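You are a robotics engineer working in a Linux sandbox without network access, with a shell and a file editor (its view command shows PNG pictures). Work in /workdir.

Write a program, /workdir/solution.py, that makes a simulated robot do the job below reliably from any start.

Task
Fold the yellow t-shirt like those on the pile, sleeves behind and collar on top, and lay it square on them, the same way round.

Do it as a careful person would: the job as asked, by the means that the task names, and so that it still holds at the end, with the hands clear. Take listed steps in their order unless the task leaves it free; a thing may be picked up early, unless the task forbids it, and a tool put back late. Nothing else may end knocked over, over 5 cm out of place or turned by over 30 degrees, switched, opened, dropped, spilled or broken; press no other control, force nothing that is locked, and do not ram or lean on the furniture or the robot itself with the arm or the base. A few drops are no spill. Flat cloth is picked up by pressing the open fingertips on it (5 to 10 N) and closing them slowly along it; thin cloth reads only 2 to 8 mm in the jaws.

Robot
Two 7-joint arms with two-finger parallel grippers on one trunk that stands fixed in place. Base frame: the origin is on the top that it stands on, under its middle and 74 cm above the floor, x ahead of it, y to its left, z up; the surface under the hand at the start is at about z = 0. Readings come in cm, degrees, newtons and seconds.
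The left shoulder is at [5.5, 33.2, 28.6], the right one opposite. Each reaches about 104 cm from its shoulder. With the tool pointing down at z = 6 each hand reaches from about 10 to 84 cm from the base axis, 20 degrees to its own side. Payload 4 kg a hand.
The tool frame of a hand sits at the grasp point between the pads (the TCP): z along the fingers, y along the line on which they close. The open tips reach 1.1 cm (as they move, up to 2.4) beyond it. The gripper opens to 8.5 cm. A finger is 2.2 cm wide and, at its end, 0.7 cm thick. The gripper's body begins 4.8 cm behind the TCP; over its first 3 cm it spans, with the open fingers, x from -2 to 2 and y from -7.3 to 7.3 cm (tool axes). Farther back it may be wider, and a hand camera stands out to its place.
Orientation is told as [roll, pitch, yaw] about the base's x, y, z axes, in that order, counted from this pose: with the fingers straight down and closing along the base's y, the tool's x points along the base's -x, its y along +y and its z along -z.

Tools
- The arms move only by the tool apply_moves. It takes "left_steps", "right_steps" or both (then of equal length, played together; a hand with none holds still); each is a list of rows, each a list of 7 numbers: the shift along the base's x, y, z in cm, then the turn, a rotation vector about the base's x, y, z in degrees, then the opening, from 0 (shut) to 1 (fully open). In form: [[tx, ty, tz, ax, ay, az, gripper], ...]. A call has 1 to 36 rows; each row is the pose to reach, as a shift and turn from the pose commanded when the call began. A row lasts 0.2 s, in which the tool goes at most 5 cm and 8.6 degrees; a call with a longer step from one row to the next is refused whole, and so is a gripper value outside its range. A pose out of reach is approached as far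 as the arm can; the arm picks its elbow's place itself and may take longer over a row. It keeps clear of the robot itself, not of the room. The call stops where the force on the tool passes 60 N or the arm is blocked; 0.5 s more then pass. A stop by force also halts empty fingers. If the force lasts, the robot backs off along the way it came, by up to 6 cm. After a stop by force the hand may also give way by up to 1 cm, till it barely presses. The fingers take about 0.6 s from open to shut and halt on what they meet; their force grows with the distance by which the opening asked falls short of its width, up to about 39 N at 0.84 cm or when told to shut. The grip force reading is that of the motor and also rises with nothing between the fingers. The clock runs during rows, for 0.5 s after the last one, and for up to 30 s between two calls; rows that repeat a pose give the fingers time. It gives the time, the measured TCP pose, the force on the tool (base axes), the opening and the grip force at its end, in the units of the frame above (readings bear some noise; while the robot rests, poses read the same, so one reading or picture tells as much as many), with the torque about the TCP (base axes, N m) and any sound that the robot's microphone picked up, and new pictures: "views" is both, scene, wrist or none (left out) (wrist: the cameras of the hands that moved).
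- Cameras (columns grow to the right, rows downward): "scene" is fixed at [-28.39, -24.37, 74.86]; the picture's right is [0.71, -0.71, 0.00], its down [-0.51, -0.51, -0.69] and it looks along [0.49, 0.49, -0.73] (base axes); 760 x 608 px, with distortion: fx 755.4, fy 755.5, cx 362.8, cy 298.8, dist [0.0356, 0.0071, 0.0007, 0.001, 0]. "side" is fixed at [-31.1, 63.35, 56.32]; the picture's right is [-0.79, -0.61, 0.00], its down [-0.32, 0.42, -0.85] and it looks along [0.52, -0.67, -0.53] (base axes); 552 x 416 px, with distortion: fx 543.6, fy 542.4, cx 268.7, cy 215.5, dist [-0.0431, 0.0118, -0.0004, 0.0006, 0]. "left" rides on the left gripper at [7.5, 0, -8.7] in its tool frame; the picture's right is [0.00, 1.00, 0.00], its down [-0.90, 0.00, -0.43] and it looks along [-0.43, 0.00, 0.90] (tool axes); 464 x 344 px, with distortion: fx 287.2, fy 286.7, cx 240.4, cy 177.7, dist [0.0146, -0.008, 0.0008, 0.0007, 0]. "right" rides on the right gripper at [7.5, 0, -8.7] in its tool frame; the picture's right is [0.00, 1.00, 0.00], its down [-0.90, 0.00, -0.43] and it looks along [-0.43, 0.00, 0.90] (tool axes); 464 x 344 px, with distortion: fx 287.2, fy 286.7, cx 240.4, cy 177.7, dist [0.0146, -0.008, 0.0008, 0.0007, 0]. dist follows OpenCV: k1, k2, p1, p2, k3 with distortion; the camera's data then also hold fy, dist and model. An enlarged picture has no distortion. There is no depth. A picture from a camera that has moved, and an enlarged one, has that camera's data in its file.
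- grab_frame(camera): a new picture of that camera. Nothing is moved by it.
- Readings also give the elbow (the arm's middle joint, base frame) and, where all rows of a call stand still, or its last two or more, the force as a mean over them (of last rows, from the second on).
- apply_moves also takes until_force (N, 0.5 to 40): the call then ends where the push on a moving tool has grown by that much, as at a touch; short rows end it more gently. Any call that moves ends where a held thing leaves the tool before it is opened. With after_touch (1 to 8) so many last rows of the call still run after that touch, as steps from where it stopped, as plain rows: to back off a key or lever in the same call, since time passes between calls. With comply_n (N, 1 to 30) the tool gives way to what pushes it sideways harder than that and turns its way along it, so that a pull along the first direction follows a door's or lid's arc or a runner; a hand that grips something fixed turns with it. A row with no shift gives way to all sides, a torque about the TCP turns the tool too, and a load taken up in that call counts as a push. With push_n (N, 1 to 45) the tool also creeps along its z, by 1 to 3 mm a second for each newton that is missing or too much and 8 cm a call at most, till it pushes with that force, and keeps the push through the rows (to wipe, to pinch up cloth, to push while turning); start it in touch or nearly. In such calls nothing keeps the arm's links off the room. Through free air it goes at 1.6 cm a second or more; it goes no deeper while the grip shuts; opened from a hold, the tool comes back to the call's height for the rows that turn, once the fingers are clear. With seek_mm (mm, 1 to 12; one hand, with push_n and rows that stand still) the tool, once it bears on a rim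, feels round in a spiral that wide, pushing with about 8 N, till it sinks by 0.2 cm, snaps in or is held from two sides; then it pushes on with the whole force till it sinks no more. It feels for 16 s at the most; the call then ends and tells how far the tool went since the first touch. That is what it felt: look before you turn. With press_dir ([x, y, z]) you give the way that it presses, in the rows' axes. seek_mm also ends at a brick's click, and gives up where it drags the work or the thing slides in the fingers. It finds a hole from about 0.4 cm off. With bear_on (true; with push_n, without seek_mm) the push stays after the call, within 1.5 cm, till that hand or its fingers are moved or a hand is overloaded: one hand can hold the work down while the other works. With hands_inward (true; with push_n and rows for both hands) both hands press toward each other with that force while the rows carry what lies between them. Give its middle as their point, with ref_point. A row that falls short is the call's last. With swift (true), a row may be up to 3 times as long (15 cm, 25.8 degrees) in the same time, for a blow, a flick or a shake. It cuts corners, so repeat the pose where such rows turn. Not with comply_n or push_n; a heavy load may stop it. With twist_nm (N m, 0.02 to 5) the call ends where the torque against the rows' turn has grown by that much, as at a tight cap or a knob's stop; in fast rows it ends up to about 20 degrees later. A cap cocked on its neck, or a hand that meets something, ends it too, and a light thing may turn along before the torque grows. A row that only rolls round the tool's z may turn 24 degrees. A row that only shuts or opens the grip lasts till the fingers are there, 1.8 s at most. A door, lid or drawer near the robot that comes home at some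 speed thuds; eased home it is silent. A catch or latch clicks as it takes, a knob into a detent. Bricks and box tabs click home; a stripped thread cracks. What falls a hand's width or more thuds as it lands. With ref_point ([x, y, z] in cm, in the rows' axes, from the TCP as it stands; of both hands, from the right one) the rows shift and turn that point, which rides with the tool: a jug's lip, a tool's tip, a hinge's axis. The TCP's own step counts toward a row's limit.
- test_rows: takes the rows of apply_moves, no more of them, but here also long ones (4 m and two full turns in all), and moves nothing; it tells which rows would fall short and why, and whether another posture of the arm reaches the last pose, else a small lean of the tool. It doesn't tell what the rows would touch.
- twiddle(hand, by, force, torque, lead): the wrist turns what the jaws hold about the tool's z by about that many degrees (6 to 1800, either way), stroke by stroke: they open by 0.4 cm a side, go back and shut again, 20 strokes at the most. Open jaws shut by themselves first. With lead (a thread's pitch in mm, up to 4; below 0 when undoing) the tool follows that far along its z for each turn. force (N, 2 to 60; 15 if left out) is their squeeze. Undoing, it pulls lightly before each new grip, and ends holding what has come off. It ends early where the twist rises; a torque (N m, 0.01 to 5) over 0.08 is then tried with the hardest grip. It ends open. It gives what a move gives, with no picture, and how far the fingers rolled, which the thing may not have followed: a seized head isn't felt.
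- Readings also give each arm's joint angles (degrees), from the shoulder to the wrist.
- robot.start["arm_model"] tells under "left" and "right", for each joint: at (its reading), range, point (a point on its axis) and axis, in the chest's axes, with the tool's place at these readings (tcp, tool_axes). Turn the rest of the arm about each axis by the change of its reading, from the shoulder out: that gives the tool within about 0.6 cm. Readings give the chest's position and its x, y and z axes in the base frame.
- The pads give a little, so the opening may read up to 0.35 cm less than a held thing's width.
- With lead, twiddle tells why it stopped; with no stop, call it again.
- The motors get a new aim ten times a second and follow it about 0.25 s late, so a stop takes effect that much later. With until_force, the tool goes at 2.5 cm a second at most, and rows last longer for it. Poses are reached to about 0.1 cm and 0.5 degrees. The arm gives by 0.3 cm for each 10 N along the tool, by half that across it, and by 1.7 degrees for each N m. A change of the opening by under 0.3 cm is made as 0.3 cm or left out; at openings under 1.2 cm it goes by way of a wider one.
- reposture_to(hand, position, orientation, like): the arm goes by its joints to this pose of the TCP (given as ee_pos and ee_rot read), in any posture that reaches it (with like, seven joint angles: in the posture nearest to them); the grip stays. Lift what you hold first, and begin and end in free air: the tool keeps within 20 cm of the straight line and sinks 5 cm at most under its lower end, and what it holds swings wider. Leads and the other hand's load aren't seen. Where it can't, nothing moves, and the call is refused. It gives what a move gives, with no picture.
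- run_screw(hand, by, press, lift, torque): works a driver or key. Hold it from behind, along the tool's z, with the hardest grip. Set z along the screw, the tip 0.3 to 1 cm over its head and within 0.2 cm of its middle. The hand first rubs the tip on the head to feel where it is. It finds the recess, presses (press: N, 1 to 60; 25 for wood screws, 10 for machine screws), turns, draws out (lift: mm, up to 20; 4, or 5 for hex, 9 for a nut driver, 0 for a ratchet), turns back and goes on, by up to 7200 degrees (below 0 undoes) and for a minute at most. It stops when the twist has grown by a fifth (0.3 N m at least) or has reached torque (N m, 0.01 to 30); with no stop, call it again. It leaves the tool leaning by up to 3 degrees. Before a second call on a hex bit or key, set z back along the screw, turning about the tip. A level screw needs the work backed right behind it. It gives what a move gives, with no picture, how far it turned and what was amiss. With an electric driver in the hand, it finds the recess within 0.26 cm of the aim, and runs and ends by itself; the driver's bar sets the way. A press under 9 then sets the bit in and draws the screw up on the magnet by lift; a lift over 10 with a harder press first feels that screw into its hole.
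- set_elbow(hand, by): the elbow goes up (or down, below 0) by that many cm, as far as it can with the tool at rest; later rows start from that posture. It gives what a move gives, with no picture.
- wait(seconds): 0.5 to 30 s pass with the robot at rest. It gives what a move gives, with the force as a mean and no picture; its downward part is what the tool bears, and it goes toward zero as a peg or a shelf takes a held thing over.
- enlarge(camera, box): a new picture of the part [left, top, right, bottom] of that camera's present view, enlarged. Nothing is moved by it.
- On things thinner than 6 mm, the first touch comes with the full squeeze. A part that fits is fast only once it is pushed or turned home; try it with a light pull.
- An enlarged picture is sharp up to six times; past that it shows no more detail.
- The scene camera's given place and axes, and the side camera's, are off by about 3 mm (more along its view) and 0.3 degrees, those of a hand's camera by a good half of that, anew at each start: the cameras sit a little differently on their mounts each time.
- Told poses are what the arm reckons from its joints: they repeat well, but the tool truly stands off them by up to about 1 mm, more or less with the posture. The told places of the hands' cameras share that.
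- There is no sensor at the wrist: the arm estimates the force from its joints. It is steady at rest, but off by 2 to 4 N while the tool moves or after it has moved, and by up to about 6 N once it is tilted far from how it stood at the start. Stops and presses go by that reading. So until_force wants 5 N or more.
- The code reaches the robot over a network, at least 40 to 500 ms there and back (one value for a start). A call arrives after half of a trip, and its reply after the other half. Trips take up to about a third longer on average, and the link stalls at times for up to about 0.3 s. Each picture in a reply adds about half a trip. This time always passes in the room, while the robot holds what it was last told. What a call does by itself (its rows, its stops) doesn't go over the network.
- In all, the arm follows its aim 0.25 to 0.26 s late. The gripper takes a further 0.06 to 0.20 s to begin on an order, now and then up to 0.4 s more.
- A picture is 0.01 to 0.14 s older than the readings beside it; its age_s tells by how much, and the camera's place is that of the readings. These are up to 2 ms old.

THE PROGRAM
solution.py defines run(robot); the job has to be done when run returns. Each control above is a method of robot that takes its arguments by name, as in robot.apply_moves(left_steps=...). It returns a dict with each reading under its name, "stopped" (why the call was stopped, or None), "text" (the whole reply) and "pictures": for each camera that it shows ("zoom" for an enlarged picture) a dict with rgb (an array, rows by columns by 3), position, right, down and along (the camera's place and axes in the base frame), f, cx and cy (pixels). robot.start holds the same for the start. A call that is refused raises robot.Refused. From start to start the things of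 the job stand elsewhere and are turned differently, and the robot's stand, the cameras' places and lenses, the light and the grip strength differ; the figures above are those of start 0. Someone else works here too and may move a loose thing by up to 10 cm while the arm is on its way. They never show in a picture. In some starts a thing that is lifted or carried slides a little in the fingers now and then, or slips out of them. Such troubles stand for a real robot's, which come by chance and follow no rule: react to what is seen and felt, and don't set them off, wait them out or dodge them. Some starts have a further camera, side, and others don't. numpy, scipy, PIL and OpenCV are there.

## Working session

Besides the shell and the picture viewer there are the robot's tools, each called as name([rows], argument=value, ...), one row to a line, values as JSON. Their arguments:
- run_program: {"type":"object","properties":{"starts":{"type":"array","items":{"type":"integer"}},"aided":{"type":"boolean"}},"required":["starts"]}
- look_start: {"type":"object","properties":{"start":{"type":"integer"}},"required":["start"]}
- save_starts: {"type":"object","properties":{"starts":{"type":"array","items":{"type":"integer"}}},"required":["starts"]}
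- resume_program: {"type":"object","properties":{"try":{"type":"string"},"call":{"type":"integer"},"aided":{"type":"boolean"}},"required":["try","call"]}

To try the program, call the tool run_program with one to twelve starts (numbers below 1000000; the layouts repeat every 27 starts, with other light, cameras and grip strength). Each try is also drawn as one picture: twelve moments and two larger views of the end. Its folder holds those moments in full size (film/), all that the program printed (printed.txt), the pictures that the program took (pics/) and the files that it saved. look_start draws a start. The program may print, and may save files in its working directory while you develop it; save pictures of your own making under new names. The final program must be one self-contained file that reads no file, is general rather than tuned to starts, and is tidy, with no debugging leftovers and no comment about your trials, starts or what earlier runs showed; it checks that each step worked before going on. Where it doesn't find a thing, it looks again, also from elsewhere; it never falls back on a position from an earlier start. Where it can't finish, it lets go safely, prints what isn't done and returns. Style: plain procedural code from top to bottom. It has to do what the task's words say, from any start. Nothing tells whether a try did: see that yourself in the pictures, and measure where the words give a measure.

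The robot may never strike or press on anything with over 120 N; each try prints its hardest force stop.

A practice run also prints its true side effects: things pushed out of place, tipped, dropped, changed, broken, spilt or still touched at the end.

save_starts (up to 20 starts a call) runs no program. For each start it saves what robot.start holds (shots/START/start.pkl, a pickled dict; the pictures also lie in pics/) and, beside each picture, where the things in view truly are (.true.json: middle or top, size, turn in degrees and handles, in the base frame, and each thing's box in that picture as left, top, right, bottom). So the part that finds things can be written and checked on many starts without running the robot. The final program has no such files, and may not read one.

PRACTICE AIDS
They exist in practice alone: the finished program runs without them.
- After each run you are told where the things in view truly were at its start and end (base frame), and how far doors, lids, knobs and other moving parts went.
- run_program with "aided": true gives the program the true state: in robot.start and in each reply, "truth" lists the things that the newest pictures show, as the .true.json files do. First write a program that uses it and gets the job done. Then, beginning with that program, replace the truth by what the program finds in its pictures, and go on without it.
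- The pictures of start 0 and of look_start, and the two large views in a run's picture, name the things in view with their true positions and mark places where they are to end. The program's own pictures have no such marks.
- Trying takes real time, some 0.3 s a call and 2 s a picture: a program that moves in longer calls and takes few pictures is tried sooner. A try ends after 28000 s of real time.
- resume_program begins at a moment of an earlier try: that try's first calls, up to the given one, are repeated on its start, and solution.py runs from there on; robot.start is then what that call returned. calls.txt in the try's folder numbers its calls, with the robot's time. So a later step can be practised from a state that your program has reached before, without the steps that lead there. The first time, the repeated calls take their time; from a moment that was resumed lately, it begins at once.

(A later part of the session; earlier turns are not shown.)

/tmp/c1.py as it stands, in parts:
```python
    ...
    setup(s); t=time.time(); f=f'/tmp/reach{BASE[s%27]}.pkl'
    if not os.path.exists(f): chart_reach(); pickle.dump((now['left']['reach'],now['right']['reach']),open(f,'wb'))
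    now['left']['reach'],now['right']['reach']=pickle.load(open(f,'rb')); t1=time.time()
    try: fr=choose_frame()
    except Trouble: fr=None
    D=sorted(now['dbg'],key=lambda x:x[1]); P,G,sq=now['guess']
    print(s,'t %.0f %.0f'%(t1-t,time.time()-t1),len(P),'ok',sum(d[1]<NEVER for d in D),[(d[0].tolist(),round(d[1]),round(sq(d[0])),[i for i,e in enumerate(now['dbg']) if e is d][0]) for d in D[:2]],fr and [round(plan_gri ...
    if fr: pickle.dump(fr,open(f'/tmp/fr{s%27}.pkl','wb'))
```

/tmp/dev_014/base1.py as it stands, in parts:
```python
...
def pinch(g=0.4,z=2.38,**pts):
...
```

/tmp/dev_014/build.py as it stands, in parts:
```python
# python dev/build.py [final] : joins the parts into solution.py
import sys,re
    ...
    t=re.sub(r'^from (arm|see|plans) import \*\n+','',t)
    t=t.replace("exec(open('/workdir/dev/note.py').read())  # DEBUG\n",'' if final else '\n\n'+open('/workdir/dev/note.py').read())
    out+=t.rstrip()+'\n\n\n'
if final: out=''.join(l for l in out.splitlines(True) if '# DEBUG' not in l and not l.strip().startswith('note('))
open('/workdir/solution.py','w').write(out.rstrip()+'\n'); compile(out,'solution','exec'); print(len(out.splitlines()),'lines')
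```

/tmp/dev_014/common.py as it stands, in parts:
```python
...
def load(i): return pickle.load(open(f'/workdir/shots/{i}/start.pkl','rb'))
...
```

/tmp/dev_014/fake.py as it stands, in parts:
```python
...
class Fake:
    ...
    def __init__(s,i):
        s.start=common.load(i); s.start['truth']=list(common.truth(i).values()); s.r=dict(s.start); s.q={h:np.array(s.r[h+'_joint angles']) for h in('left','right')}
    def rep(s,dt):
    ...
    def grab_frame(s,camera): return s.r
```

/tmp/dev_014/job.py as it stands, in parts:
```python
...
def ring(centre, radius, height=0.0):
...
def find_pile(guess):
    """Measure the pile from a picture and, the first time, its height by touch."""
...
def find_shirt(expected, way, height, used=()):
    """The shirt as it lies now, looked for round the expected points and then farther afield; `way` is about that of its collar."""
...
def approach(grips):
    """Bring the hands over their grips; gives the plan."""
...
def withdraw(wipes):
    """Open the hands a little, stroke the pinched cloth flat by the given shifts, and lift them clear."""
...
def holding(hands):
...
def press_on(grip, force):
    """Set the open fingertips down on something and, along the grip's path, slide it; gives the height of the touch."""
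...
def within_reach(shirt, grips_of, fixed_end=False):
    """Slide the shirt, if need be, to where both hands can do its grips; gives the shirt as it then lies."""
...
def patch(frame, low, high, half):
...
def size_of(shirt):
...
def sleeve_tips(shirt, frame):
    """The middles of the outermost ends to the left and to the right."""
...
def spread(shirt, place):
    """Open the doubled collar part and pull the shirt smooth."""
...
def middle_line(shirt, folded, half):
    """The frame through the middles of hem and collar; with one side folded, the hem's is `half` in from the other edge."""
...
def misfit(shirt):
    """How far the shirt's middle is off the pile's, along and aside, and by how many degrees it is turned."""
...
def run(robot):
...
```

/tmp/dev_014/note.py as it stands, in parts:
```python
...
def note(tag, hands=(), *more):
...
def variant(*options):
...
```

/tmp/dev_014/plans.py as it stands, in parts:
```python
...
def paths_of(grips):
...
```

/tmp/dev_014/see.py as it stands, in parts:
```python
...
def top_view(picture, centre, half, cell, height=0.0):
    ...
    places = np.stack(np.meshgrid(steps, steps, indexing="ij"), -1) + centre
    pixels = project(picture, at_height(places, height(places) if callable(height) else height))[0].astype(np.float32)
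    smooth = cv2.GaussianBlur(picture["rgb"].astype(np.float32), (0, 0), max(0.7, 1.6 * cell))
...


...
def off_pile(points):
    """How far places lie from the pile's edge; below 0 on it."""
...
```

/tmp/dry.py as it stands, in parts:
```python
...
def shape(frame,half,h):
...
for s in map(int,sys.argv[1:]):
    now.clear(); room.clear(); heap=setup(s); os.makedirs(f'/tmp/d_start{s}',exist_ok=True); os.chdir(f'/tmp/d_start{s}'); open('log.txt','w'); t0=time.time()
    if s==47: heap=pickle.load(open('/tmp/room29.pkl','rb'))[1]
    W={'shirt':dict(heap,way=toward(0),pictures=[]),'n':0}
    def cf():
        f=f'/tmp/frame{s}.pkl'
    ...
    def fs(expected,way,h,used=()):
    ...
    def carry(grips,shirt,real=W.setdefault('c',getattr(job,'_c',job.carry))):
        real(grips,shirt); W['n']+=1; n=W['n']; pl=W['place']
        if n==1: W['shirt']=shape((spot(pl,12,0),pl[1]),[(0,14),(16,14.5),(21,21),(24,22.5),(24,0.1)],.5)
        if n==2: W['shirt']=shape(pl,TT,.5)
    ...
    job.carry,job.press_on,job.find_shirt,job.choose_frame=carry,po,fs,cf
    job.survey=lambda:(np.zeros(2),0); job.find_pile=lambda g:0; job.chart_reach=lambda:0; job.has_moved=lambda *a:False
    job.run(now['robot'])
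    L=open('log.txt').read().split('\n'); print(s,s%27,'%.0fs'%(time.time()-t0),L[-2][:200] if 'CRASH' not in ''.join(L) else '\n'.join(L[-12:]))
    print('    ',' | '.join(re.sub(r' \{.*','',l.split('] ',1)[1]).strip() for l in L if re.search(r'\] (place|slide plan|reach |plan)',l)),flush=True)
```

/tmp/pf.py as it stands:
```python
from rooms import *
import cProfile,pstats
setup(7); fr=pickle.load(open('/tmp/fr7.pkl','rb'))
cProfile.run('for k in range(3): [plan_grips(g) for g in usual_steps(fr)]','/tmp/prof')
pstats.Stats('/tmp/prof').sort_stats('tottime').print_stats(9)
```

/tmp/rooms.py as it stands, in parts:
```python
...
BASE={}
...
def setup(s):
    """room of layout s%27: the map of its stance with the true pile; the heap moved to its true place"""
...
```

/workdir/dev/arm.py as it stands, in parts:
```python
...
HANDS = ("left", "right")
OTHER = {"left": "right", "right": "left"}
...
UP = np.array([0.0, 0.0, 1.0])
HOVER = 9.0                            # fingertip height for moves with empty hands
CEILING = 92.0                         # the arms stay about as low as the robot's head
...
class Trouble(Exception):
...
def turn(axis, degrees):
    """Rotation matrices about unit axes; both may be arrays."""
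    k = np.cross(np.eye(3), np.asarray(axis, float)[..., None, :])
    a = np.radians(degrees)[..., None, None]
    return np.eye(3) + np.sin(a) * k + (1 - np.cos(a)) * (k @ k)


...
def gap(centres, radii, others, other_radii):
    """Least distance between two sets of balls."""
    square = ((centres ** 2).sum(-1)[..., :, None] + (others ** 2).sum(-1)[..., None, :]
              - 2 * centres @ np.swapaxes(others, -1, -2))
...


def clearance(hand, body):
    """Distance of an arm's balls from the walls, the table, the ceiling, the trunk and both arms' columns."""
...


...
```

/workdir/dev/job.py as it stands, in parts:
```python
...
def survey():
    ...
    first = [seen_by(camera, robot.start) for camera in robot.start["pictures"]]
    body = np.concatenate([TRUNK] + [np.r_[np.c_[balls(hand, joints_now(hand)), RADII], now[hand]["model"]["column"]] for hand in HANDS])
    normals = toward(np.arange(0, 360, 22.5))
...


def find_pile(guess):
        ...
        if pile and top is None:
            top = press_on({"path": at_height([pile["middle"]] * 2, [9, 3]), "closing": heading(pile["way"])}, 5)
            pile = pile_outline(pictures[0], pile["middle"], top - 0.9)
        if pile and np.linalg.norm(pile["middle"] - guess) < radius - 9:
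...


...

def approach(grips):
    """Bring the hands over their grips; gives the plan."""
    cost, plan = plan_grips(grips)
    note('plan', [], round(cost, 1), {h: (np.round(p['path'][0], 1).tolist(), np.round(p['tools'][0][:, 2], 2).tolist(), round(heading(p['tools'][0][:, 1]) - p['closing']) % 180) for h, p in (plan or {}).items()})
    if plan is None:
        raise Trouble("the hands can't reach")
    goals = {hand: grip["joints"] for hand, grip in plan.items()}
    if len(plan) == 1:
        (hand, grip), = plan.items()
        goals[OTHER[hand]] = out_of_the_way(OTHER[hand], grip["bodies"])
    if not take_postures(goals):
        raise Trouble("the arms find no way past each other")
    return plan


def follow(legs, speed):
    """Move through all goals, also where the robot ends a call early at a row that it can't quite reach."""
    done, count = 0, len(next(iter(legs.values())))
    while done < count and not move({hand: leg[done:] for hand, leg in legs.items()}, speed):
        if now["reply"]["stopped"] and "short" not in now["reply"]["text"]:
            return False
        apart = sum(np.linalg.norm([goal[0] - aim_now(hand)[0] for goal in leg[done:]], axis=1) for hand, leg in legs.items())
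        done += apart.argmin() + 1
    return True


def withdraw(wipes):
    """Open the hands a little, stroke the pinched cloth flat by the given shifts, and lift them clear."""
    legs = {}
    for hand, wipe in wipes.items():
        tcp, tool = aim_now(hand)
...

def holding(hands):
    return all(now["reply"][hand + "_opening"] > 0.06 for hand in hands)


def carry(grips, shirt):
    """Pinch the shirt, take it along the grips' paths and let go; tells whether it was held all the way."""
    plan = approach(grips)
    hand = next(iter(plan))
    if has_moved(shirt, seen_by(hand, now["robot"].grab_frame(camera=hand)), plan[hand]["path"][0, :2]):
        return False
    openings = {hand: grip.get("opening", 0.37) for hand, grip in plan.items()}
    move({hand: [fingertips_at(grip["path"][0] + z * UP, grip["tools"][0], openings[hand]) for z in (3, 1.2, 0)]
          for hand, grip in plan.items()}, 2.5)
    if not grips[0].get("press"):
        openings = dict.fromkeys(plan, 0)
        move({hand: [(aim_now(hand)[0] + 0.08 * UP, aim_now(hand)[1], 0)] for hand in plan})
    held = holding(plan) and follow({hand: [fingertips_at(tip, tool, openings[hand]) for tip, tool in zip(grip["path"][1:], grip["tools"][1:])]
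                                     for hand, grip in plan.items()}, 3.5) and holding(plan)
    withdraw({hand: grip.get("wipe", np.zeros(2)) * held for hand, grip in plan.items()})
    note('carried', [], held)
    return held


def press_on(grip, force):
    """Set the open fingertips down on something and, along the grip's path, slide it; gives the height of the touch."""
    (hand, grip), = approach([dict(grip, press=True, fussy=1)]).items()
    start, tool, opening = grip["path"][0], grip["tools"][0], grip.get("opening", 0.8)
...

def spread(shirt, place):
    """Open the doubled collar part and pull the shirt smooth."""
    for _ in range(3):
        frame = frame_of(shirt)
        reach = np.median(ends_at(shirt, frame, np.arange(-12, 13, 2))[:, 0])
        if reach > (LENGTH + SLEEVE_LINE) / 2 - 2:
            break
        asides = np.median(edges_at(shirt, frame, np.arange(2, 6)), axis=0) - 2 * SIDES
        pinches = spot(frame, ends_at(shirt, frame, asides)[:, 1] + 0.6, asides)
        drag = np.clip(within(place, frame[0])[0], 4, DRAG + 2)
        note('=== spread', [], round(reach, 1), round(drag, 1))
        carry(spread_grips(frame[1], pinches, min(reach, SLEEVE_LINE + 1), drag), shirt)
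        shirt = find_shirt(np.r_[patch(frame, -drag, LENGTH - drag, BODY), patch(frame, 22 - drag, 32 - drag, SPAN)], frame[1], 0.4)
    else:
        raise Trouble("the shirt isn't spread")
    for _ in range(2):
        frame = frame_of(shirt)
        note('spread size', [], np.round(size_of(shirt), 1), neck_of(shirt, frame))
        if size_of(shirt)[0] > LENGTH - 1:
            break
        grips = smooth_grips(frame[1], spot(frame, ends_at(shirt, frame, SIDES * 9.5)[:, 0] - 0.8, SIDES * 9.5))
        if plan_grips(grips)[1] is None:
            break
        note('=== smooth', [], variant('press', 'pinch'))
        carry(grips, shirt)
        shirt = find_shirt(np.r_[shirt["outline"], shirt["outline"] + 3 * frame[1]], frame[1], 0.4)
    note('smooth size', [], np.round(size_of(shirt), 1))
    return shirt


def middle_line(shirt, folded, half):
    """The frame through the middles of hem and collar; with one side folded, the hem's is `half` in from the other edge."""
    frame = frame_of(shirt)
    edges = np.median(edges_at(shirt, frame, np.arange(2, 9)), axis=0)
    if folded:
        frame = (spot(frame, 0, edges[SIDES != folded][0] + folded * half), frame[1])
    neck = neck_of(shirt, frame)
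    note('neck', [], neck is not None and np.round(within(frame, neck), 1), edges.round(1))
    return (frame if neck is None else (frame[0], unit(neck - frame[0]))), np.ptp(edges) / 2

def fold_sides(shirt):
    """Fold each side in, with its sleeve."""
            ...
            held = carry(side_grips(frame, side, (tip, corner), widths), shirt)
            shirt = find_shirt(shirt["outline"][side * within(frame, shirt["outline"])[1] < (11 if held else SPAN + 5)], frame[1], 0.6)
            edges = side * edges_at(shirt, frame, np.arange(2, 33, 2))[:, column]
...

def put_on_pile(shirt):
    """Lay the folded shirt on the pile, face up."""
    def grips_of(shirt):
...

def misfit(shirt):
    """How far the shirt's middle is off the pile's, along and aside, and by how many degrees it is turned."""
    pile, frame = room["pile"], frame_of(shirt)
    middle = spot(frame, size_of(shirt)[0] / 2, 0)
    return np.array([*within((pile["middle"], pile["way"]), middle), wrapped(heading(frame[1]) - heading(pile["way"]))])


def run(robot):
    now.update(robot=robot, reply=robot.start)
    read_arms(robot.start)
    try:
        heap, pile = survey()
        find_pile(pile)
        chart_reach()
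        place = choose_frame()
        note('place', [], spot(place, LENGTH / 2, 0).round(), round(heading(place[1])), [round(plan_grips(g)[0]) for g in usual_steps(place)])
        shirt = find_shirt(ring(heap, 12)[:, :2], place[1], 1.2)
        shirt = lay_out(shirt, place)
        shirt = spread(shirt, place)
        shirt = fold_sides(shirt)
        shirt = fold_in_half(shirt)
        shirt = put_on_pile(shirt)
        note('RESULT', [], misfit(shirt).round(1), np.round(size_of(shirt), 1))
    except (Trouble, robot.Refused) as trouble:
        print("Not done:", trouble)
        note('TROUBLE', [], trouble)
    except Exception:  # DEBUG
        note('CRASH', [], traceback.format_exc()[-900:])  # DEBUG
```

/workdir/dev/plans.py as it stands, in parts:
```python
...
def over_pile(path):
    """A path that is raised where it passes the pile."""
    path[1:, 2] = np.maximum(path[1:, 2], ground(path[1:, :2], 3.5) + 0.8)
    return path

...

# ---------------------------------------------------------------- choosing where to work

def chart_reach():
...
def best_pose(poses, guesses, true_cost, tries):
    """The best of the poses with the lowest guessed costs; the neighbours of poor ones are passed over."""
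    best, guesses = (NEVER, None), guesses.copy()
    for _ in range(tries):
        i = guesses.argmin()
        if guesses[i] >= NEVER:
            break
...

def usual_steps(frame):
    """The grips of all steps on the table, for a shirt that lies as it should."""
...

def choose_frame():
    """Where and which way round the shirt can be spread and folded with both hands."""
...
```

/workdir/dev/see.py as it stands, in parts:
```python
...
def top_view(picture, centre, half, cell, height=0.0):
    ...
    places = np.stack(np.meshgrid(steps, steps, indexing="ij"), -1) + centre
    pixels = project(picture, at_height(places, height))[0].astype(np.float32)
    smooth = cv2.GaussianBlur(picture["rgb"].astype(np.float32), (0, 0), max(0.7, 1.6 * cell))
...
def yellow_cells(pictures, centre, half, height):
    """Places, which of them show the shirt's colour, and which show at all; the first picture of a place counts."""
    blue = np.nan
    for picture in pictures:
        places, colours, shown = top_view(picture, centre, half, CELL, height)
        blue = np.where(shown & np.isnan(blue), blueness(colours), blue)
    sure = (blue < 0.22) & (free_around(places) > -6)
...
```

```bash
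cd /workdir && python - <<'E'
t=open('dev/arm.py').read()
def sub(a,b):
    global t
    assert t.count(a)>=1,a
    t=t.replace(a,b,1)
def between(a,b,new):
    global t
    i=t.index(a); j=t.index(b,i); t=t[:i]+new+t[j:]
sub('''HOVER = 9.0 ''','''CROSS = np.cross(np.eye(3), np.eye(3)[:, None]).reshape(3, 9)        # makes a vector into its cross-product matrix
HOVER = 9.0 ''')
sub('''    k = np.cross(np.eye(3), np.asarray(axis, float)[..., None, :])
''','''    k = (axis @ CROSS).reshape(axis.shape + (3,))
''')
between('''    square = ((centres ** 2).sum(-1)[..., :, None]''','def clearance','''    centres, others = centres.astype(np.float32), others.astype(np.float32)
    apart = -2 * centres @ np.swapaxes(others, -1, -2).copy()
    apart += (centres ** 2).sum(-1)[..., :, None] + 0.01
    apart += (others ** 2).sum(-1)[..., None, :]
    np.sqrt(apart, out=apart)
    apart -= (radii[:, None] + other_radii).astype(np.float32)
    return apart.reshape(apart.shape[:-2] + (-1,)).min(-1).astype(float)


''')
open('dev/arm.py','w').write(t)
t=open('dev/plans.py').read()
sub('''    """The best of the poses with the lowest guessed costs; the neighbours of poor ones are passed over."""''','''    """The best of the poses with the lowest guessed costs; the neighbours of poor ones are passed over, and a good one ends the search early."""''')
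sub('''    for _ in range(tries):
        i = guesses.argmin()
        if guesses[i] >= NEVER:''','''    for tried in range(tries):
        i = guesses.argmin()
        if guesses[i] >= NEVER or tried > 8 + best[0] ** 2 / 50:''')
open('dev/plans.py','w').write(t)
E
cd /tmp; export OMP_NUM_THREADS=1 OPENBLAS_NUM_THREADS=1; python pf.py | tail -12 | cut -c1-120
```

```text
   ncalls  tottime  percall  cumtime  percall filename:lineno(function)
     3090    0.846    0.000    1.486    0.000 /workdir/dev/arm.py:107(forward)
    22524    0.473    0.000    0.525    0.000 /workdir/dev/arm.py:63(turn)
     2001    0.346    0.000    0.556    0.000 /workdir/dev/arm.py:159(gap)
    17577    0.305    0.000    0.305    0.000 {method 'reduce' of 'numpy.ufunc' objects}
      504    0.225    0.000    2.013    0.004 /workdir/dev/arm.py:120(inverse)
      504    0.056    0.000    0.354    0.001 /workdir/dev/arm.py:152(balls)
```

```bash
cd /workdir && grep -h "moved?" runs/014_*/log.txt | awk '{printf "%.0f/%.0f ",$4,$5}'; echo; grep -H "\] pile" runs/014_*/log.txt | cut -d/ -f2- | cut -c1-150; grep -h "left the tool\|slip" runs/*/log.txt runs/*/printed.txt | cut -c1-220 | head
```

```text
0/2 0/0 0/0 0/0 0/0 0/0 0/0 0/0 0/0 0/0 0/0 0/0 0/0 0/0 0/0 0/0 0/0 0/0 0/0 0/0 0/0 0/0 0/0 0/0 0/0 0/0 0/0 0/0 0/0 0/0 0/0 0/0 0/0 0/0 
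014_start103/log.txt:[90s t=79.7] pile [-10.7  22.9] 177.0 [18.6 17. ] 3.91 ([-11.2, 23.0, 3.0], 178.0) 
014_start104/log.txt:[95s t=86.4] pile [-21.3  13.9] -159.2 [18.6 17. ] 4.02 ([-21.5, 13.6, 3.0], 201.0) 
014_start54/log.txt:[128s t=107.5] pile [24.3 -3.1] 37.0 [18.8 17.3] 4.0 ([24.2, -2.7, 3.0], 37.0) 
014_start56/log.txt:[92s t=77.7] pile [ 41.6 -22. ] 56.3 [18.8 17.3] 3.74 ([41.9, -21.6, 3.0], 56.0) 
014_start56/log.txt:[1630s t=413.3] pile [ 41.6 -21.9] 55.5 [18.8 17.3] 3.74 ([41.9, -21.6, 3.0], 56.0) 
014_start60/log.txt:[105s t=86.2] pile [ 41.1 -22.5] 63.4 [18.8 17.1] 3.99 ([41.2, -22.5, 3.0], 64.0) 
014_start61/log.txt:[86s t=76.2] pile [ 28.3 -22.1] -13.3 [18.6 17.2] 3.91 ([28.7, -22.3, 3.0], -13.0) 
014_start61/log.txt:[1492s t=370.5] pile [ 28.3 -22. ] -11.3 [18.7 17.2] 3.91 ([28.7, -22.3, 3.0], -13.0) 
014_start66/log.txt:[84s t=67.9] pile [ 36.1 -18.2] 12.5 [18.1 17.1] 3.92 ([36.6, -18.2, 3.0], 13.0) 
014_start72/log.txt:[110s t=103.7] pile [-18.4  25.3] -179.0 [18.7 17.1] 4.05 ([-18.7, 25.5, 3.0], 180.0) 
014_start82/log.txt:[96s t=84.2] pile [21.6 -3.5] 26.3 [17.5 17.2] 3.97 ([22.4, -3.3, 3.0], 27.0) 
014_start85/log.txt:[91s t=76.1] pile [ 43.2 -24.2] 78.7 [18.9 17.2] 3.98 ([43.1, -23.8, 3.0], 79.0) 
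014_start90/log.txt:[83s t=72.7] pile [ 43.4 -20.9] 58.6 [18.8 17.1] 4.0 ([43.6, -20.8, 3.0], 59.0) 
014_start91/log.txt:[79s t=62.7] pile [ 28.6 -18.6] -10.8 [18.9 17.3] 3.86 ([28.9, -18.3, 3.0], -12.0) 
014_start91/log.txt:[1359s t=280.5] pile [ 28.7 -18.5] -11.0 [19.  17.3] 3.86 ([28.9, -18.3, 3.0], -12.0) 
[1232s t=270.5] move False STOP stopped in row 3 (right hand): the held thing left the tool; the commanded pose is now the measured one
[1316s t=299.2] move False STOP stopped in row 2 (right hand): the held thing left the tool; the commanded pose is now the measured one
[1406s t=328.5] move False STOP stopped in row 3 (right hand): the held thing left the tool; the commanded pose is now the measured one
```

```bash
cd /workdir && python - <<'E'
def sub(a,b):
    global t
    assert t.count(a)>=1,a
    t=t.replace(a,b,1)
def between(a,b,new):
    global t
    i=t.index(a); j=t.index(b,i); t=t[:i]+new+t[j:]
t=open('dev/see.py').read()
sub('''    blue = np.nan
''','''    blue, margin = np.nan, 12 * (off_pile(centre) < -3)
''')
sub('top_view(picture, centre, half, CELL, height)\n        blue','top_view(picture, centre, half, CELL, lambda places: ground(places, margin) + height)\n        blue')
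sub('at_height(places, height))[0]','at_height(places, height(places) if callable(height) else height))[0]')
open('dev/see.py','w').write(t)

t=open('dev/plans.py').read()
sub('''    """A path that is raised where it passes the pile."""
''','''    """A path that is raised where it begins on the pile or passes it."""
    path[0, 2] += ground(path[0, :2])
''')
sub('''# ---------------------------------------------------------------- choosing where to work
''','''def easiest(choices):
    """Of several sets of grips, each with a toll, the one that costs least; None if none can be done."""
    best = (NEVER / 2, None)
    for toll, grips in choices:
        best = min(best, (toll + plan_grips(grips, best[0] - toll)[0], grips), key=lambda pair: pair[0])
    note('easiest', [], round(best[0], 1), [toll for toll, grips in choices if grips is best[1]])
    return best[1]


# ---------------------------------------------------------------- choosing where to work
''')
open('dev/plans.py','w').write(t)

t=open('dev/job.py').read()
sub('''    body = np.concatenate([TRUNK] + [np.r_[np.c_[balls(hand, joints_now(hand)), RADII], now[hand]["model"]["column"]] for hand in HANDS])''',
'''    body = np.concatenate([room["posts"]] + [np.c_[balls(hand, joints_now(hand)), RADII] for hand in HANDS])''')
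sub('''            top = press_on({"path": at_height([pile["middle"]] * 2, [9, 3]), "closing": heading(pile["way"])}, 5)
''','''            room["pile"] = dict(pile, top=4)
            top = press_on({"path": at_height([pile["middle"]] * 2, [6, 4]), "closing": heading(pile["way"])}, 5)
''')
between('def approach','def withdraw','''def approach(grips):
    """Bring the hands over their grips; gives the plan."""
    for _ in range(3):
        cost, plan = plan_grips(grips)
        note('plan', [], round(cost, 1), {h: (np.round(p['path'][0], 1).tolist(), np.round(p['tools'][0][:, 2], 2).tolist(), round(heading(p['tools'][0][:, 1]) - p['closing']) % 180) for h, p in (plan or {}).items()})
        if plan is None:
            raise Trouble("the hands can't reach")
        goals = {hand: grip["joints"] for hand, grip in plan.items()}
        if len(plan) == 1:
            (hand, grip), = plan.items()
            goals[OTHER[hand]] = out_of_the_way(OTHER[hand], grip["bodies"])
        if take_postures(goals):
            return plan
    raise Trouble("the arms find no way past each other")


def follow(legs, speed):
    """Move through the goals and tell how many were passed; a goal that an arm just can't reach is left out."""
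    done, count = 0, len(next(iter(legs.values())))
    for _ in range(3):
        if done == count or move({hand: leg[done:] for hand, leg in legs.items()}, speed):
            return count
        done += sum(np.linalg.norm([goal[0] - aim_now(hand)[0] for goal in leg[done:]], axis=1) for hand, leg in legs.items()).argmin()
        if now["reply"]["stopped"]:
            break
        done += 1
    return done


''')
between('def holding','def press_on','''def holding(hands):
    return all(0.06 < now["reply"][hand + "_opening"] < 1.6 for hand in hands)


def carry(grips, shirt):
    """Pinch the shirt, take it along the grips' paths and let go; tells whether that was done. What slips on the way is put back."""
    plan = approach(grips)
    hand = next(iter(plan))
    if has_moved(shirt, seen_by(hand, now["robot"].grab_frame(camera=hand)), plan[hand]["path"][0, :2]):
        return False
    legs = {hand: [fingertips_at(tip, tool, 0) for tip, tool in zip(grip["path"], grip["tools"])] for hand, grip in plan.items()}
    move({hand: [fingertips_at(grip["path"][0] + z * UP, grip["tools"][0], grip.get("opening", 0.37)) for z in (3, 1.2, 0)]
          for hand, grip in plan.items()}, 2.5)
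    move({hand: [(aim_now(hand)[0] + 0.08 * UP, aim_now(hand)[1], 0)] for hand in plan})
    count = len(legs[hand]) - 1
    done = follow({hand: leg[1:] for hand, leg in legs.items()}, 3.5) if holding(plan) else 0
    if count - 2 <= done < count:
        done += follow({hand: leg[done + 1:] for hand, leg in legs.items()}, 3.5)
    elif 0 < done < count:
        follow({hand: leg[done:0:-1] + [(leg[0][0] + UP, *leg[0][1:])] for hand, leg in legs.items()}, 3.5)
    withdraw({hand: grip["wipe"] if "wipe" in grip and done == count else np.zeros(2) for hand, grip in plan.items()})
    note('carried', [], done == count, done, count)
    return done == count


''')
between('def spread(shirt, place)','def middle_line','''def spread(shirt, place):
    """Open the doubled collar part."""
    for _ in range(3):
        frame = frame_of(shirt)
        reach = np.median(ends_at(shirt, frame, np.arange(-12, 13, 2))[:, 0])
        if reach > (LENGTH + SLEEVE_LINE) / 2 - 1:
            return shirt
        corners = np.median(edges_at(shirt, frame, np.arange(2, 6)), axis=0)
        drag = np.clip(within(place, frame[0])[0], DRAG - 1, DRAG + 3)
        choices = []
        for toll, inset, swing in ((0, 2, 103), (8, 4.5, 103), (15, 2, 92), (25, 6, 92)):
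            pinches = spot(frame, ends_at(shirt, frame, corners - inset * SIDES)[:, 1] + 0.6, corners - inset * SIDES)
            choices.append((toll, spread_grips(frame[1], pinches, min(reach, SLEEVE_LINE + 0.5), drag, swing)))
        note('=== spread', [], round(reach, 1), round(drag, 1), np.round(within(place, frame[0]), 1), round(wrapped(heading(frame[1]) - heading(place[1]))))
        carry(easiest(choices) or choices[0][1], shirt)
        shirt = find_shirt(np.r_[patch(frame, -drag, LENGTH - drag, BODY), patch(frame, 22 - drag, 32 - drag, SPAN)], frame[1], 0.4)
    raise Trouble("the shirt isn't spread")


def smooth(shirt):
    """Take out folds across the chest."""
    for _ in range(2):
        frame = frame_of(shirt)
        note('spread size', [], np.round(size_of(shirt), 1), neck_of(shirt, frame) is not None)
        if size_of(shirt)[0] > LENGTH - 1.2:
            break
        grips = easiest([(3 * abs(aside - 10), smooth_grips(frame[1], spot(frame, ends_at(shirt, frame, SIDES * aside)[:, 0] - 0.8, SIDES * aside)))
                         for aside in (10, 13, 7)])
        if grips is None:
            break
        note('=== smooth')
        carry(grips, shirt)
        shirt = find_shirt(np.r_[shirt["outline"], shirt["outline"] + 3 * frame[1]], frame[1], 0.4)
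    note('smooth size', [], np.round(size_of(shirt), 1))
    return shirt


''')
between('def fold_sides','            shirt = find_shirt(shirt["outline"][side','''def side_pinches(shirt, frame, side):
    """Pairs of pinches on a sleeve and at the hem's corner, each pair with a toll that grows as it lies farther in."""
    inner = shirt["area"][cKDTree(shirt["outline"]).query(shirt["area"])[0] > 0.5]
    inner = inner[(np.abs(off_pile(inner) - 0.5) > 3) & (free_around(inner) > 2)]
    along, aside = within(frame, inner)
    aside, pairs = side * aside, []
    for toll, sleeve_in, corner_up in ((0, 0, 0), (8, 2.5, 0), (8, 0, 3.5), (18, 4.5, 3.5)):
        sleeve = (along > 18) & (aside < aside[along > 18].max() - sleeve_in + 0.01)
        sleeve &= aside > aside[sleeve].max() - 0.8
        corner = np.where(along < 12, aside - 0.8 * np.abs(along - 1.6 - corner_up), -NEVER).argmax()
        pairs.append((toll, (inner[sleeve][np.argsort(along[sleeve])[sleeve.sum() // 2]], inner[corner])))
    return pairs


def fold_sides(shirt):
    """Fold each side in, with its sleeve; where the hands can't do that together, they do it one after the other."""
    frame, half = middle_line(shirt, 0, 0)
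    widths, folded = FOLD_AT, 0
    for side in SIDES[np.argsort(off_pile(sleeve_tips(shirt, frame)))]:
        column = int(side < 0)
        for attempt in range(3):
            choices = [(toll, side_grips(frame, side, pinches, widths)) for toll, pinches in side_pinches(shirt, frame, side)]
            grips = easiest(choices)
            note('=== side', [], side, grips and np.round(within(frame, paths_of(grips)[:, 0, :2]), 1).T.tolist(), np.round(widths, 1))
            if grips:
                held = carry(grips, shirt)
            else:
                held = all(carry(easiest([(toll, grips[k:k + 1]) for toll, grips in choices]) or choices[0][1], shirt if k == 0 else None) for k in (0, 1))
''')
sub('''    if has_moved(shirt, seen_by''','''    if shirt and has_moved(shirt, seen_by''')
between('def put_on_pile','def run(robot)','''def misfit(shirt):
    """How far the shirt reaches beyond the pile at the collar, at the foot, to the left and to the right, and by how many degrees it is turned."""
    pile = room["pile"]
    along, aside = within((pile["middle"], pile["way"]), shirt["area"])
    beyond = np.percentile([along, -along, aside, -aside], 99.5, axis=1) - np.repeat(pile["size"], 2) / 2 - [0.6, 0, 0.2, 0.2]
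    return beyond, wrapped(heading(frame_of(shirt)[1]) - heading(pile["way"]))


def put_on_pile(shirt):
    """Turn the folded shirt face up onto the pile, and lay it anew while it isn't square on it."""
    def grips_of(shirt):
        frame, pile, length = frame_of(shirt), room["pile"], np.clip(size_of(shirt)[0], 18, 21)
        turn_over = off_pile(shirt["area"].mean(0)) > 0
        middle = (pile["middle"] + shift, pile["way"])
        if variant(0, 1):
            edges = edges_at(shirt, frame, [11, 13, 15]).mean(0)
            asides = edges.mean() + SIDES * max(np.ptp(edges) / 2 - 1.9, 6)
            pinches = spot(frame, ends_at(shirt, frame, asides)[:, 0] - 1.1, asides)
            return pile_grips(-frame[1], pinches, -1.03 * (asides - edges.mean()), (spot(middle, length / 2 - 0.5, 0), -pile["way"]), turn_over)
        edges = edges_at(shirt, frame, [2, 3, 4]).mean(0)
        asides = edges.mean() + SIDES * max(np.ptp(edges) / 2 - 2.2, 6)
        pinches = spot(frame, ends_at(shirt, frame, asides)[:, 1] + 1, asides)
        return pile_grips(frame[1], pinches, 1.03 * asides, (spot(middle, -length / 2, 0), pile["way"]), turn_over)

    shift, layings = np.zeros(2), 0
    for _ in range(5):
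        if off_pile(shirt["area"].mean(0)) > 0:
            shirt = within_reach(shirt, grips_of, fixed_end=True)
            find_pile(room["pile"]["middle"])
        elif plan_grips(grips_of(shirt))[1] is None:
            break
        note('=== transfer', [], variant('fold', 'collar'), np.round(size_of(shirt), 1))
        held, pile = carry(grips_of(shirt), shirt), room["pile"]
        shirt = find_shirt(ring(pile["middle"], 13)[:, :2] if held else shirt["outline"], pile["way"] if held else shirt["way"], 1.0)
        if off_pile(shirt["area"].mean(0)) < 0:
            beyond, askew = misfit(shirt)
            note('RESULT', [], beyond.round(1), round(askew), np.round(size_of(shirt), 1))
            if beyond.max() < 1.4 and beyond.min() > -2 and abs(askew) < 6:
                return
            layings += held
            if layings == 2:
                break
            shift = shift - 0.35 * held * spot((0, pile["way"]), beyond[0] - beyond[1], beyond[2] - beyond[3])
    raise Trouble("the folded shirt isn't square on the pile")


def let_go():
    """Open the hands and lift those that are low."""
    for hand in HANDS:
        if aim_now(hand)[0][2] < HOVER or now[hand]["opening"] < 1:
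            withdraw({hand: np.zeros(2)})


''')
sub('''        chart_reach()
        place = choose_frame()
''','''        chart_reach()
        place = cached_frame(choose_frame)  # DEBUG
        #FINAL place = choose_frame()
''')
sub('''        shirt = spread(shirt, place)
''','''        shirt = spread(shirt, place)
        shirt = smooth(shirt)
''')
sub('''        shirt = put_on_pile(shirt)
        note('RESULT', [], misfit(shirt).round(1), np.round(size_of(shirt), 1))
''','''        put_on_pile(shirt)
''')
sub('''        print("Not done:", trouble)
''','''        let_go()
        print("Not done:", trouble)
''')
open('dev/job.py','w').write(t)
open('dev/note.py','a').write('''def cached_frame(choose):
    import pickle
    f = f"/workdir/frames/fr{int(os.getcwd().split('start')[-1].split('_')[0]) % 27}.pkl"
    return pickle.load(open(f, 'rb')) if os.path.exists(f) else choose()
''')
t=open('dev/build.py').read()
t=t.replace("if final: out=","if final: out=out.replace('#FINAL ','')\nif final: out=")
open('dev/build.py','w').write(t)
E
mkdir -p frames; cd /tmp; rm -f fr?.pkl fr??.pkl; sed -i "s#/tmp/fr{s%27}.pkl#/workdir/frames/fr{s%27}.pkl#" c1.py; export OMP_NUM_THREADS=1 OPENBLAS_NUM_THREADS=1; (python c1.py 0 1 3 8 14 16 17 21 24 5 7 10 19 25 18 > o1.txt 2>&1 & python c1.py 2 4 6 9 11 13 15 20 26 23 > o2.txt 2>&1; wait); cat o1.txt o2.txt
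```

```text
0 t 0 23 9471 ok 8 [([-29.0, 21.0, 45.0], 44, 1, 2), ([-25.0, 19.0, 52.5], 44, 0, 10)] [6, 6, 9, 13, 9]
1 t 0 24 9453 ok 8 [([-29.0, 21.0, 45.0], 44, 1, 2), ([-25.0, 19.0, 52.5], 44, 0, 10)] [6, 6, 10, 13, 9]
3 t 0 22 9453 ok 8 [([-29.0, 21.0, 45.0], 44, 1, 2), ([-25.0, 19.0, 52.5], 44, 0, 10)] [6, 6, 10, 13, 9]
8 t 0 21 9572 ok 9 [([-25.0, 21.0, 52.5], 41, 0, 17), ([-29.0, 21.0, 45.0], 43, 1, 3)] [8, 8, 9, 4, 11]
14 t 0 22 9480 ok 8 [([-29.0, 21.0, 45.0], 44, 1, 2), ([-25.0, 19.0, 52.5], 44, 0, 10)] [6, 6, 10, 13, 9]
16 t 0 21 9491 ok 8 [([-25.0, 21.0, 52.5], 41, 0, 17), ([-29.0, 21.0, 45.0], 43, 1, 2)] [8, 8, 9, 4, 11]
17 t 0 21 9486 ok 8 [([-25.0, 21.0, 52.5], 41, 0, 17), ([-29.0, 21.0, 45.0], 43, 1, 2)] [8, 8, 9, 5, 11]
21 t 0 21 9454 ok 8 [([-25.0, 21.0, 52.5], 41, 0, 17), ([-29.0, 21.0, 45.0], 43, 1, 2)] [8, 8, 9, 4, 11]
24 t 0 21 9441 ok 8 [([-25.0, 21.0, 52.5], 41, 0, 17), ([-29.0, 21.0, 45.0], 43, 1, 2)] [8, 8, 9, 4, 11]
5 t 0 20 8374 ok 4 [([31.0, 11.0, 165.0], 28, 0, 3), ([31.0, 11.0, 172.5], 32, 0, 2)] [3, 2, 10, 3, 11]
7 t 0 18 8866 ok 5 [([29.0, 9.0, 157.5], 26, 0, 8), ([31.0, 11.0, 165.0], 29, 1, 3)] [3, 3, 9, 2, 10]
10 t 0 23 7863 ok 7 [([31.0, 13.0, 157.5], 33, 0, 9), ([29.0, 13.0, 157.5], 34, 0, 15)] [3, 5, 13, 4, 7]
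19 t 0 20 8312 ok 5 [([29.0, 11.0, 157.5], 30, 0, 8), ([29.0, 9.0, 157.5], 34, 1, 3)] [4, 5, 9, 3, 9]
25 t 0 19 8710 ok 5 [([31.0, 11.0, 180.0], 25, 1, 5), ([31.0, 11.0, 165.0], 29, 0, 7)] [4, 3, 7, 3, 8]
18 t 0 36 11771 ok 9 [([-19.0, -21.0, 322.5], 83, 8, 96), ([-21.0, -21.0, 307.5], 84, 1, 38)] [11, 27, 13, 12, 13]
2 t 0 16 6004 ok 4 [([23.0, -5.0, 60.0], 86, 17, 13), ([25.0, -3.0, 52.5], 91, 18, 33)] [12, 23, 8, 15, 10]
4 t 0 16 6503 ok 2 [([23.0, -5.0, 60.0], 64, 5, 4), ([25.0, -1.0, 60.0], 65, 2, 1)] [7, 21, 8, 15, 7]
6 t 0 15 5999 ok 2 [([23.0, 1.0, 67.5], 92, 4, 5), ([23.0, -3.0, 60.0], 104, 5, 0)] [23, 23, 7, 26, 10]
9 t 0 14 6187 ok 2 [([25.0, -3.0, 60.0], 63, 11, 12), ([25.0, -1.0, 60.0], 66, 3, 0)] [10, 14, 8, 10, 10]
11 t 0 18 6054 ok 2 [([25.0, -3.0, 52.5], 93, 16, 12), ([23.0, -3.0, 60.0], 109, 10, 0)] [19, 14, 13, 18, 13]
13 t 0 9 7601 ok 1 [([27.0, -3.0, 60.0], 30, 0, 0), ([25.0, -5.0, 67.5], 1000, 0, 7)] [7, 4, 6, 8, 5]
15 t 0 10 6659 ok 1 [([25.0, -3.0, 60.0], 44, 0, 0), ([23.0, -3.0, 67.5], 1000, 0, 2)] [7, 12, 8, 10, 6]
20 t 0 19 6740 ok 3 [([23.0, -5.0, 60.0], 62, 4, 2), ([25.0, -1.0, 60.0], 64, 2, 0)] [9, 18, 9, 15, 7]
26 t 0 15 5911 ok 1 [([23.0, 1.0, 67.5], 99, 16, 3), ([21.0, 9.0, 307.5], 1000, 0, 92)] [25, 21, 7, 26, 5]
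23 t 0 48 10926 ok 7 [([-23.0, -25.0, 315.0], 66, 0, 21), ([-21.0, -21.0, 307.5], 67, 4, 42)] [13, 12, 11, 10, 20]
```

```bash
cd /tmp; export OMP_NUM_THREADS=1 OPENBLAS_NUM_THREADS=1; cat > c3.py <<'E'
from rooms import *
setup(int(sys.argv[1])); x,y,a=map(float,sys.argv[2:5])
for da in (-8,0,8):
  for dl in (3,0,-3):
    row=[]
    for ds in (6,3,0,-3):
        w=toward(a+da); c=np.array([x,y])+dl*toward(a)+ds*across(toward(a)); fr=(c-LENGTH/2*w,w); U=usual_steps(fr)
        row.append(' '.join('%3s'%('P' if path_cost(paths_of(g))>500 else 'X' if (c_:=plan_grips(g)[0])>500 else round(c_)) for g in U))
    print(da,dl,'  | '.join(row),flush=True)
E
(python c3.py 2 24 -3 60 > o1.txt & python c3.py 0 -27 21 48 > o2.txt; wait); cat o1.txt; echo; cat o2.txt
```

```text
-8 3   P   P  31   P   9  |   P  17  24   P   7  |  29   9  14   X   8  |  20   P  10  32   P
-8 0   P   P  24   P  14  |   P  28  20   P  15  |  19  18  18  23  13  |   P   P   9   9  11
-8 -3   P   P  29   P   P  |  29   P  26   P  12  |  14  24  15  14   P  |   P   P  10   7   P
0 3   P   P  16   P   7  |   X  23  11   P   6  |  18  14   9  22   P  |   P   P   6   9   3
0 0   P   P  20   P   9  |  27   P  10   P   9  |  13  19   8  14   P  |   P   P   7  19   P
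0 -3  24   P  20   P  15  |  12   P  16   P  15  |  12  24   9  16  13  |   P  14   8  13  11
8 3   P   P  11   P   6  |  28  24   7   P  12  |   P  16   6  16   4  |  15   P   8  22   5
8 0  33   P  10   P   7  |  14   P   7   P  12  |   P  23   6   X   4  |   5  15   9  15   4
8 -3  12   P  12   P   9  |  10   P   9   P  11  |   P   X  10  26  13  |   5   P  13  22   P

-8 3   8   7  13  28   4  |   8   7  13  26   7  |   8   9  11  14  11  |  14  16  10  11  17
-8 0   8   7  12  28   2  |   6   7  10  21   4  |   5   9   8  14  11  |   6   X   9  10  16
-8 -3   6   5   9  27   3  |   6   4   8  25   6  |   6  11   7  23  13  |   6   P   8  10   X
0 3   9   9  11  17   5  |   9   9  11  13   5  |   9   9  10  11   9  |  10  10   8   5  14
0 0   7   7  11  25   5  |   6   6  11  13   6  |   7   9  10  11  10  |   7  16   9   3  15
0 -3   7   6  10  21   2  |   7   6   9  14   4  |   6   9   8  10  11  |   5  24   8   3  13
8 3  12  10   8  13   6  |  10   9  11  11   6  |   9  11  11   6   9  |  12  14   9   4  13
8 0  10   8  10  13   6  |   9   9   9  11   7  |   8   8   9   5   9  |   9  10   6   3  11
8 -3  10   9   9  13   5  |   8   7   7  11   5  |   7   8   7   4   6  |   7  18   8   2  12
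```

```bash
cd /workdir && python - <<'E'
t=open('dev/plans.py').read()
i=t.index('def usual_steps'); j=t.index('def choose_frame')
t=t[:i]+'''def can_pinch(points):
    """Whether places lie far enough from the edges of the pile and the table for a pinch."""
    return (np.abs(off_pile(points) - 0.5) > 3) & (free_around(points) > 2)


def usual_steps(frame):
    """The grips of all steps on the table, for a shirt that lies as it should."""
    way = frame[1]
    steps = [spread_grips(way, spot(frame, DRAG + 0.5, SIDES * (BODY - 3)), SLEEVE_LINE, DRAG),
             lay_grips(frame, spot(frame, DRAG + 8, SIDES * 10), [heading(way)] * 2),
             half_grips(way, spot(frame, 1, SIDES * 6.2), spot(frame, 32, SIDES * 6.2))]
    for side in SIDES:
        sleeve = spot(frame, [28.5, 30, 25, 32], side * np.array([21, 19, 18.5, 16.5]))
        steps.append(side_grips(frame, side, (sleeve[can_pinch(sleeve).argmax()], spot(frame, 1.7, side * (BODY - 0.4))), FOLD_AT))
    return steps


'''+t[j:]
open('dev/plans.py','w').write(t)
t=open('dev/job.py').read()
t=t.replace('inner[(np.abs(off_pile(inner) - 0.5) > 3) & (free_around(inner) > 2)]','inner[can_pinch(inner)]')
open('dev/job.py','w').write(t)
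E
cd /tmp; export OMP_NUM_THREADS=1 OPENBLAS_NUM_THREADS=1; sed -i "s/'P' if path_cost(paths_of(g))>500/('P' if max(path_cost(paths_of(g)[:1]),path_cost(paths_of(g)[1:]))>500 else 'C') if path_cost(paths_of(g))>500/" c3.py; (python c3.py 2 24 -3 60 > o1.txt & python c3.py 12 22 0 70 > o2.txt; wait); cat o1.txt; echo; cat o2.txt
```

```text
-8 3   C   C  31   C   9  |   X  19  24   C   7  |  18   6  14   X   8  |  13   7  10  33   P
-8 0   C   C  24   C   9  |   X  31  20   C   9  |  15  14  18  24   8  |  12   8   9   9  11
-8 -3   X   C  29   C  12  |  21   C  26   C  13  |  10  16  15  15  12  |  11  11  10   7  10
0 3   C   C  16   C   7  |  24  22  11   C   6  |  14   8   9  22   P  |   P  10   6   9   4
0 0   X   C  20   C   9  |  19   X  10   C   9  |   9  11   8  20   P  |   P  13   7  25   P
0 -3  19   C  20   C  10  |  10   X  16   C  10  |   9  15   9  16   8  |   P   P   8  14  10
8 3   X   C  11   C   6  |  17  22   7   C  12  |  13   9   6  16   4  |   P   P   8  21   5
8 0  25   C  10   C   7  |   9   X   7   C  12  |  10  14   6  19   3  |   5   P   9  15   4
8 -3  10   C  12   C   9  |   8   C   9   C  11  |  11   X  10  26  13  |   4   P  13  22   P

-8 3   C   C  30   C   8  |   P   C  17   C  13  |   X  24  13   C   P  |  19   P  15  36   8
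-8 0   C   C  26   C  14  |   C   C  16   C   9  |   P   P  11   C   P  |  10   8   8  17   4
-8 -3   X   C  22   C   9  |  24   P  18   C  11  |   P   X  10   C  11  |   6  11   8  29   P
0 3   P   C  20   C   P  |   X   C  12   C   6  |  24  23  12  30   8  |  11  19   P  20   6
0 0   X   C  13   C   9  |   P   C   9   C   P  |  11   P   7   C   4  |   8   P  14  16   4
0 -3  22   C  15   C  12  |   P   P  10   C  17  |   7   C   8   C   P  |   4  20   9  21   5
8 3   P   C  10   C   5  |   P   C  11   C   9  |  17  21   P   X   8  |  10   X   4   X  10
8 0   P   C  10   C   P  |  12   X   8   C   6  |   7  44  14   C   8  |   7   P   P  29   5
8 -3  18   C  14   C  18  |   P   P   9   C   4  |   5   P  11   C   4  |   5   X   P  37   3
```

```bash
cd /workdir && python - <<'E'
t=open('dev/plans.py').read()
a='''    path[1:, 2] = np.maximum(path[1:, 2], ground(path[1:, :2], 3.5) + 0.8)
'''
assert a in t
t=t.replace(a,'''    path[1:, 2] = np.maximum(path[1:, 2], 0.8 + room["pile"]["top"] * np.clip((5.2 - off_pile(path[1:, :2])) / 2.5, 0, 1))
''')
open('dev/plans.py','w').write(t)
E
cd /tmp; export OMP_NUM_THREADS=1 OPENBLAS_NUM_THREADS=1; (python c1.py 2 4 6 9 11 12 > o1.txt 2>&1 & python c1.py 13 15 20 26 22 18 > o2.txt 2>&1; wait); cat o1.txt o2.txt
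python - <<'E'
t=open('/tmp/dry.py').read()
t=t.replace("now.clear(); room.clear(); heap","heap").replace("    if s==47: heap=pickle.load(open('/tmp/room29.pkl','rb'))[1]\n","")
i=t.index("    def cf():"); j=t.index("    def fs(")
t=t[:i]+"    now['left']['reach'],now['right']['reach']=pickle.load(open(f'/tmp/reach{BASE[s%27]}.pkl','rb')); W['place']=pickle.load(open(f'/workdir/frames/fr{s%27}.pkl','rb')); cf=None\n"+t[j:]
t=t.replace("spot(pl,12,0),pl[1]),[(0,14),(16,14.5),(21,21),(24,22.5),(24,0.1)]","spot(pl,6,0),pl[1]),[(0,14),(18,14.5),(23,21),(26.5,22.5),(26.5,0.1)]")
t=t.replace("job.survey=","job.read_arms=lambda s:0; job.survey=")
t=t.replace("(place|slide plan|reach |plan)","(slide plan|plan|NO WAY|RESULT)").replace("L[-2][:200] if","len([l for l in L if '] hop' in l]),'hops',L[-2][:200] if 'TROUBLE' in L[-2] else '' if")
open('/tmp/dry.py','w').write(t)
t=open('/workdir/dev/fake.py').read()
t=t.replace("s.r=dict(s.start);","s.r=dict(s.start,left_opening=.2,right_opening=.2);")
open('/workdir/dev/fake.py','w').write(t)
E
cat /tmp/dry.py | sed -n 10,20p | cut -c1-200
```

```text
2 t 0 14 6004 ok 2 [([23.0, -3.0, 60.0], 72, 8, 1), ([23.0, -5.0, 60.0], 74, 17, 61)] [10, 15, 9, 19, 12]
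4 t 0 11 6503 ok 4 [([25.0, -3.0, 60.0], 45, 7, 10), ([25.0, -1.0, 60.0], 53, 2, 1)] [6, 8, 8, 11, 5]
6 t 0 13 5999 ok 2 [([25.0, -1.0, 60.0], 66, 8, 2), ([23.0, -3.0, 60.0], 67, 5, 1)] [11, 9, 9, 19, 10]
9 t 0 11 6187 ok 2 [([25.0, -3.0, 60.0], 53, 11, 10), ([25.0, -1.0, 60.0], 58, 3, 0)] [7, 7, 8, 11, 10]
11 t 0 15 6054 ok 2 [([23.0, -3.0, 60.0], 73, 10, 3), ([25.0, -3.0, 52.5], 78, 16, 22)] [11, 15, 9, 19, 9]
12 t 0 9 5182 ok 0 [([-23.0, 41.0, 120.0], 1000, 0, 66), ([-19.0, 37.0, 112.5], 1000, 0, 111)] None
13 t 0 10 7601 ok 1 [([27.0, -3.0, 60.0], 31, 0, 0), ([25.0, -5.0, 67.5], 1000, 0, 1)] [7, 4, 6, 9, 5]
15 t 0 9 6659 ok 1 [([25.0, -3.0, 60.0], 38, 0, 0), ([27.0, -1.0, 52.5], 1001, 1, 2)] [6, 7, 8, 11, 6]
20 t 0 16 6740 ok 3 [([23.0, -5.0, 60.0], 57, 4, 3), ([25.0, -1.0, 60.0], 57, 2, 0)] [8, 14, 9, 16, 7]
26 t 0 15 5911 ok 1 [([23.0, -3.0, 60.0], 87, 19, 1), ([21.0, 9.0, 307.5], 1000, 0, 107)] [16, 16, 9, 19, 9]
22 t 0 3 6539 ok 0 [([-9.0, -27.0, 315.0], 1000, 0, 50), ([-15.0, -27.0, 82.5], 1001, 1, 33)] None
18 t 0 31 11771 ok 8 [([-21.0, -21.0, 307.5], 81, 1, 28), ([-21.0, -19.0, 307.5], 82, 0, 22)] [16, 24, 13, 14, 14]
for s in map(int,sys.argv[1:]):
    heap=setup(s); os.makedirs(f'/tmp/d_start{s}',exist_ok=True); os.chdir(f'/tmp/d_start{s}'); open('log.txt','w'); t0=time.time()
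    W={'shirt':dict(heap,way=toward(0),pictures=[]),'n':0}
    now['left']['reach'],now['right']['reach']=pickle.load(open(f'/tmp/reach{BASE[s%27]}.pkl','rb')); W['place']=pickle.load(open(f'/workdir/frames/fr{s%27}.pkl','rb')); cf=None
    def fs(expected,way,h,used=()):
        c=expected.mean(0); job.look_at(job.ring(c,np.linalg.norm(expected-c,axis=1).max()),45); return dict(W['shirt'],way=way)
    def carry(grips,shirt,real=W.setdefault('c',getattr(job,'_c',job.carry))):
        real(grips,shirt); W['n']+=1; n=W['n']; pl=W['place']
        if n==1: W['shirt']=shape((spot(pl,6,0),pl[1]),[(0,14),(18,14.5),(23,21),(26.5,22.5),(26.5,0.1)],.5)
        if n==2: W['shirt']=shape(pl,TT,.5)
        if n==3:
```

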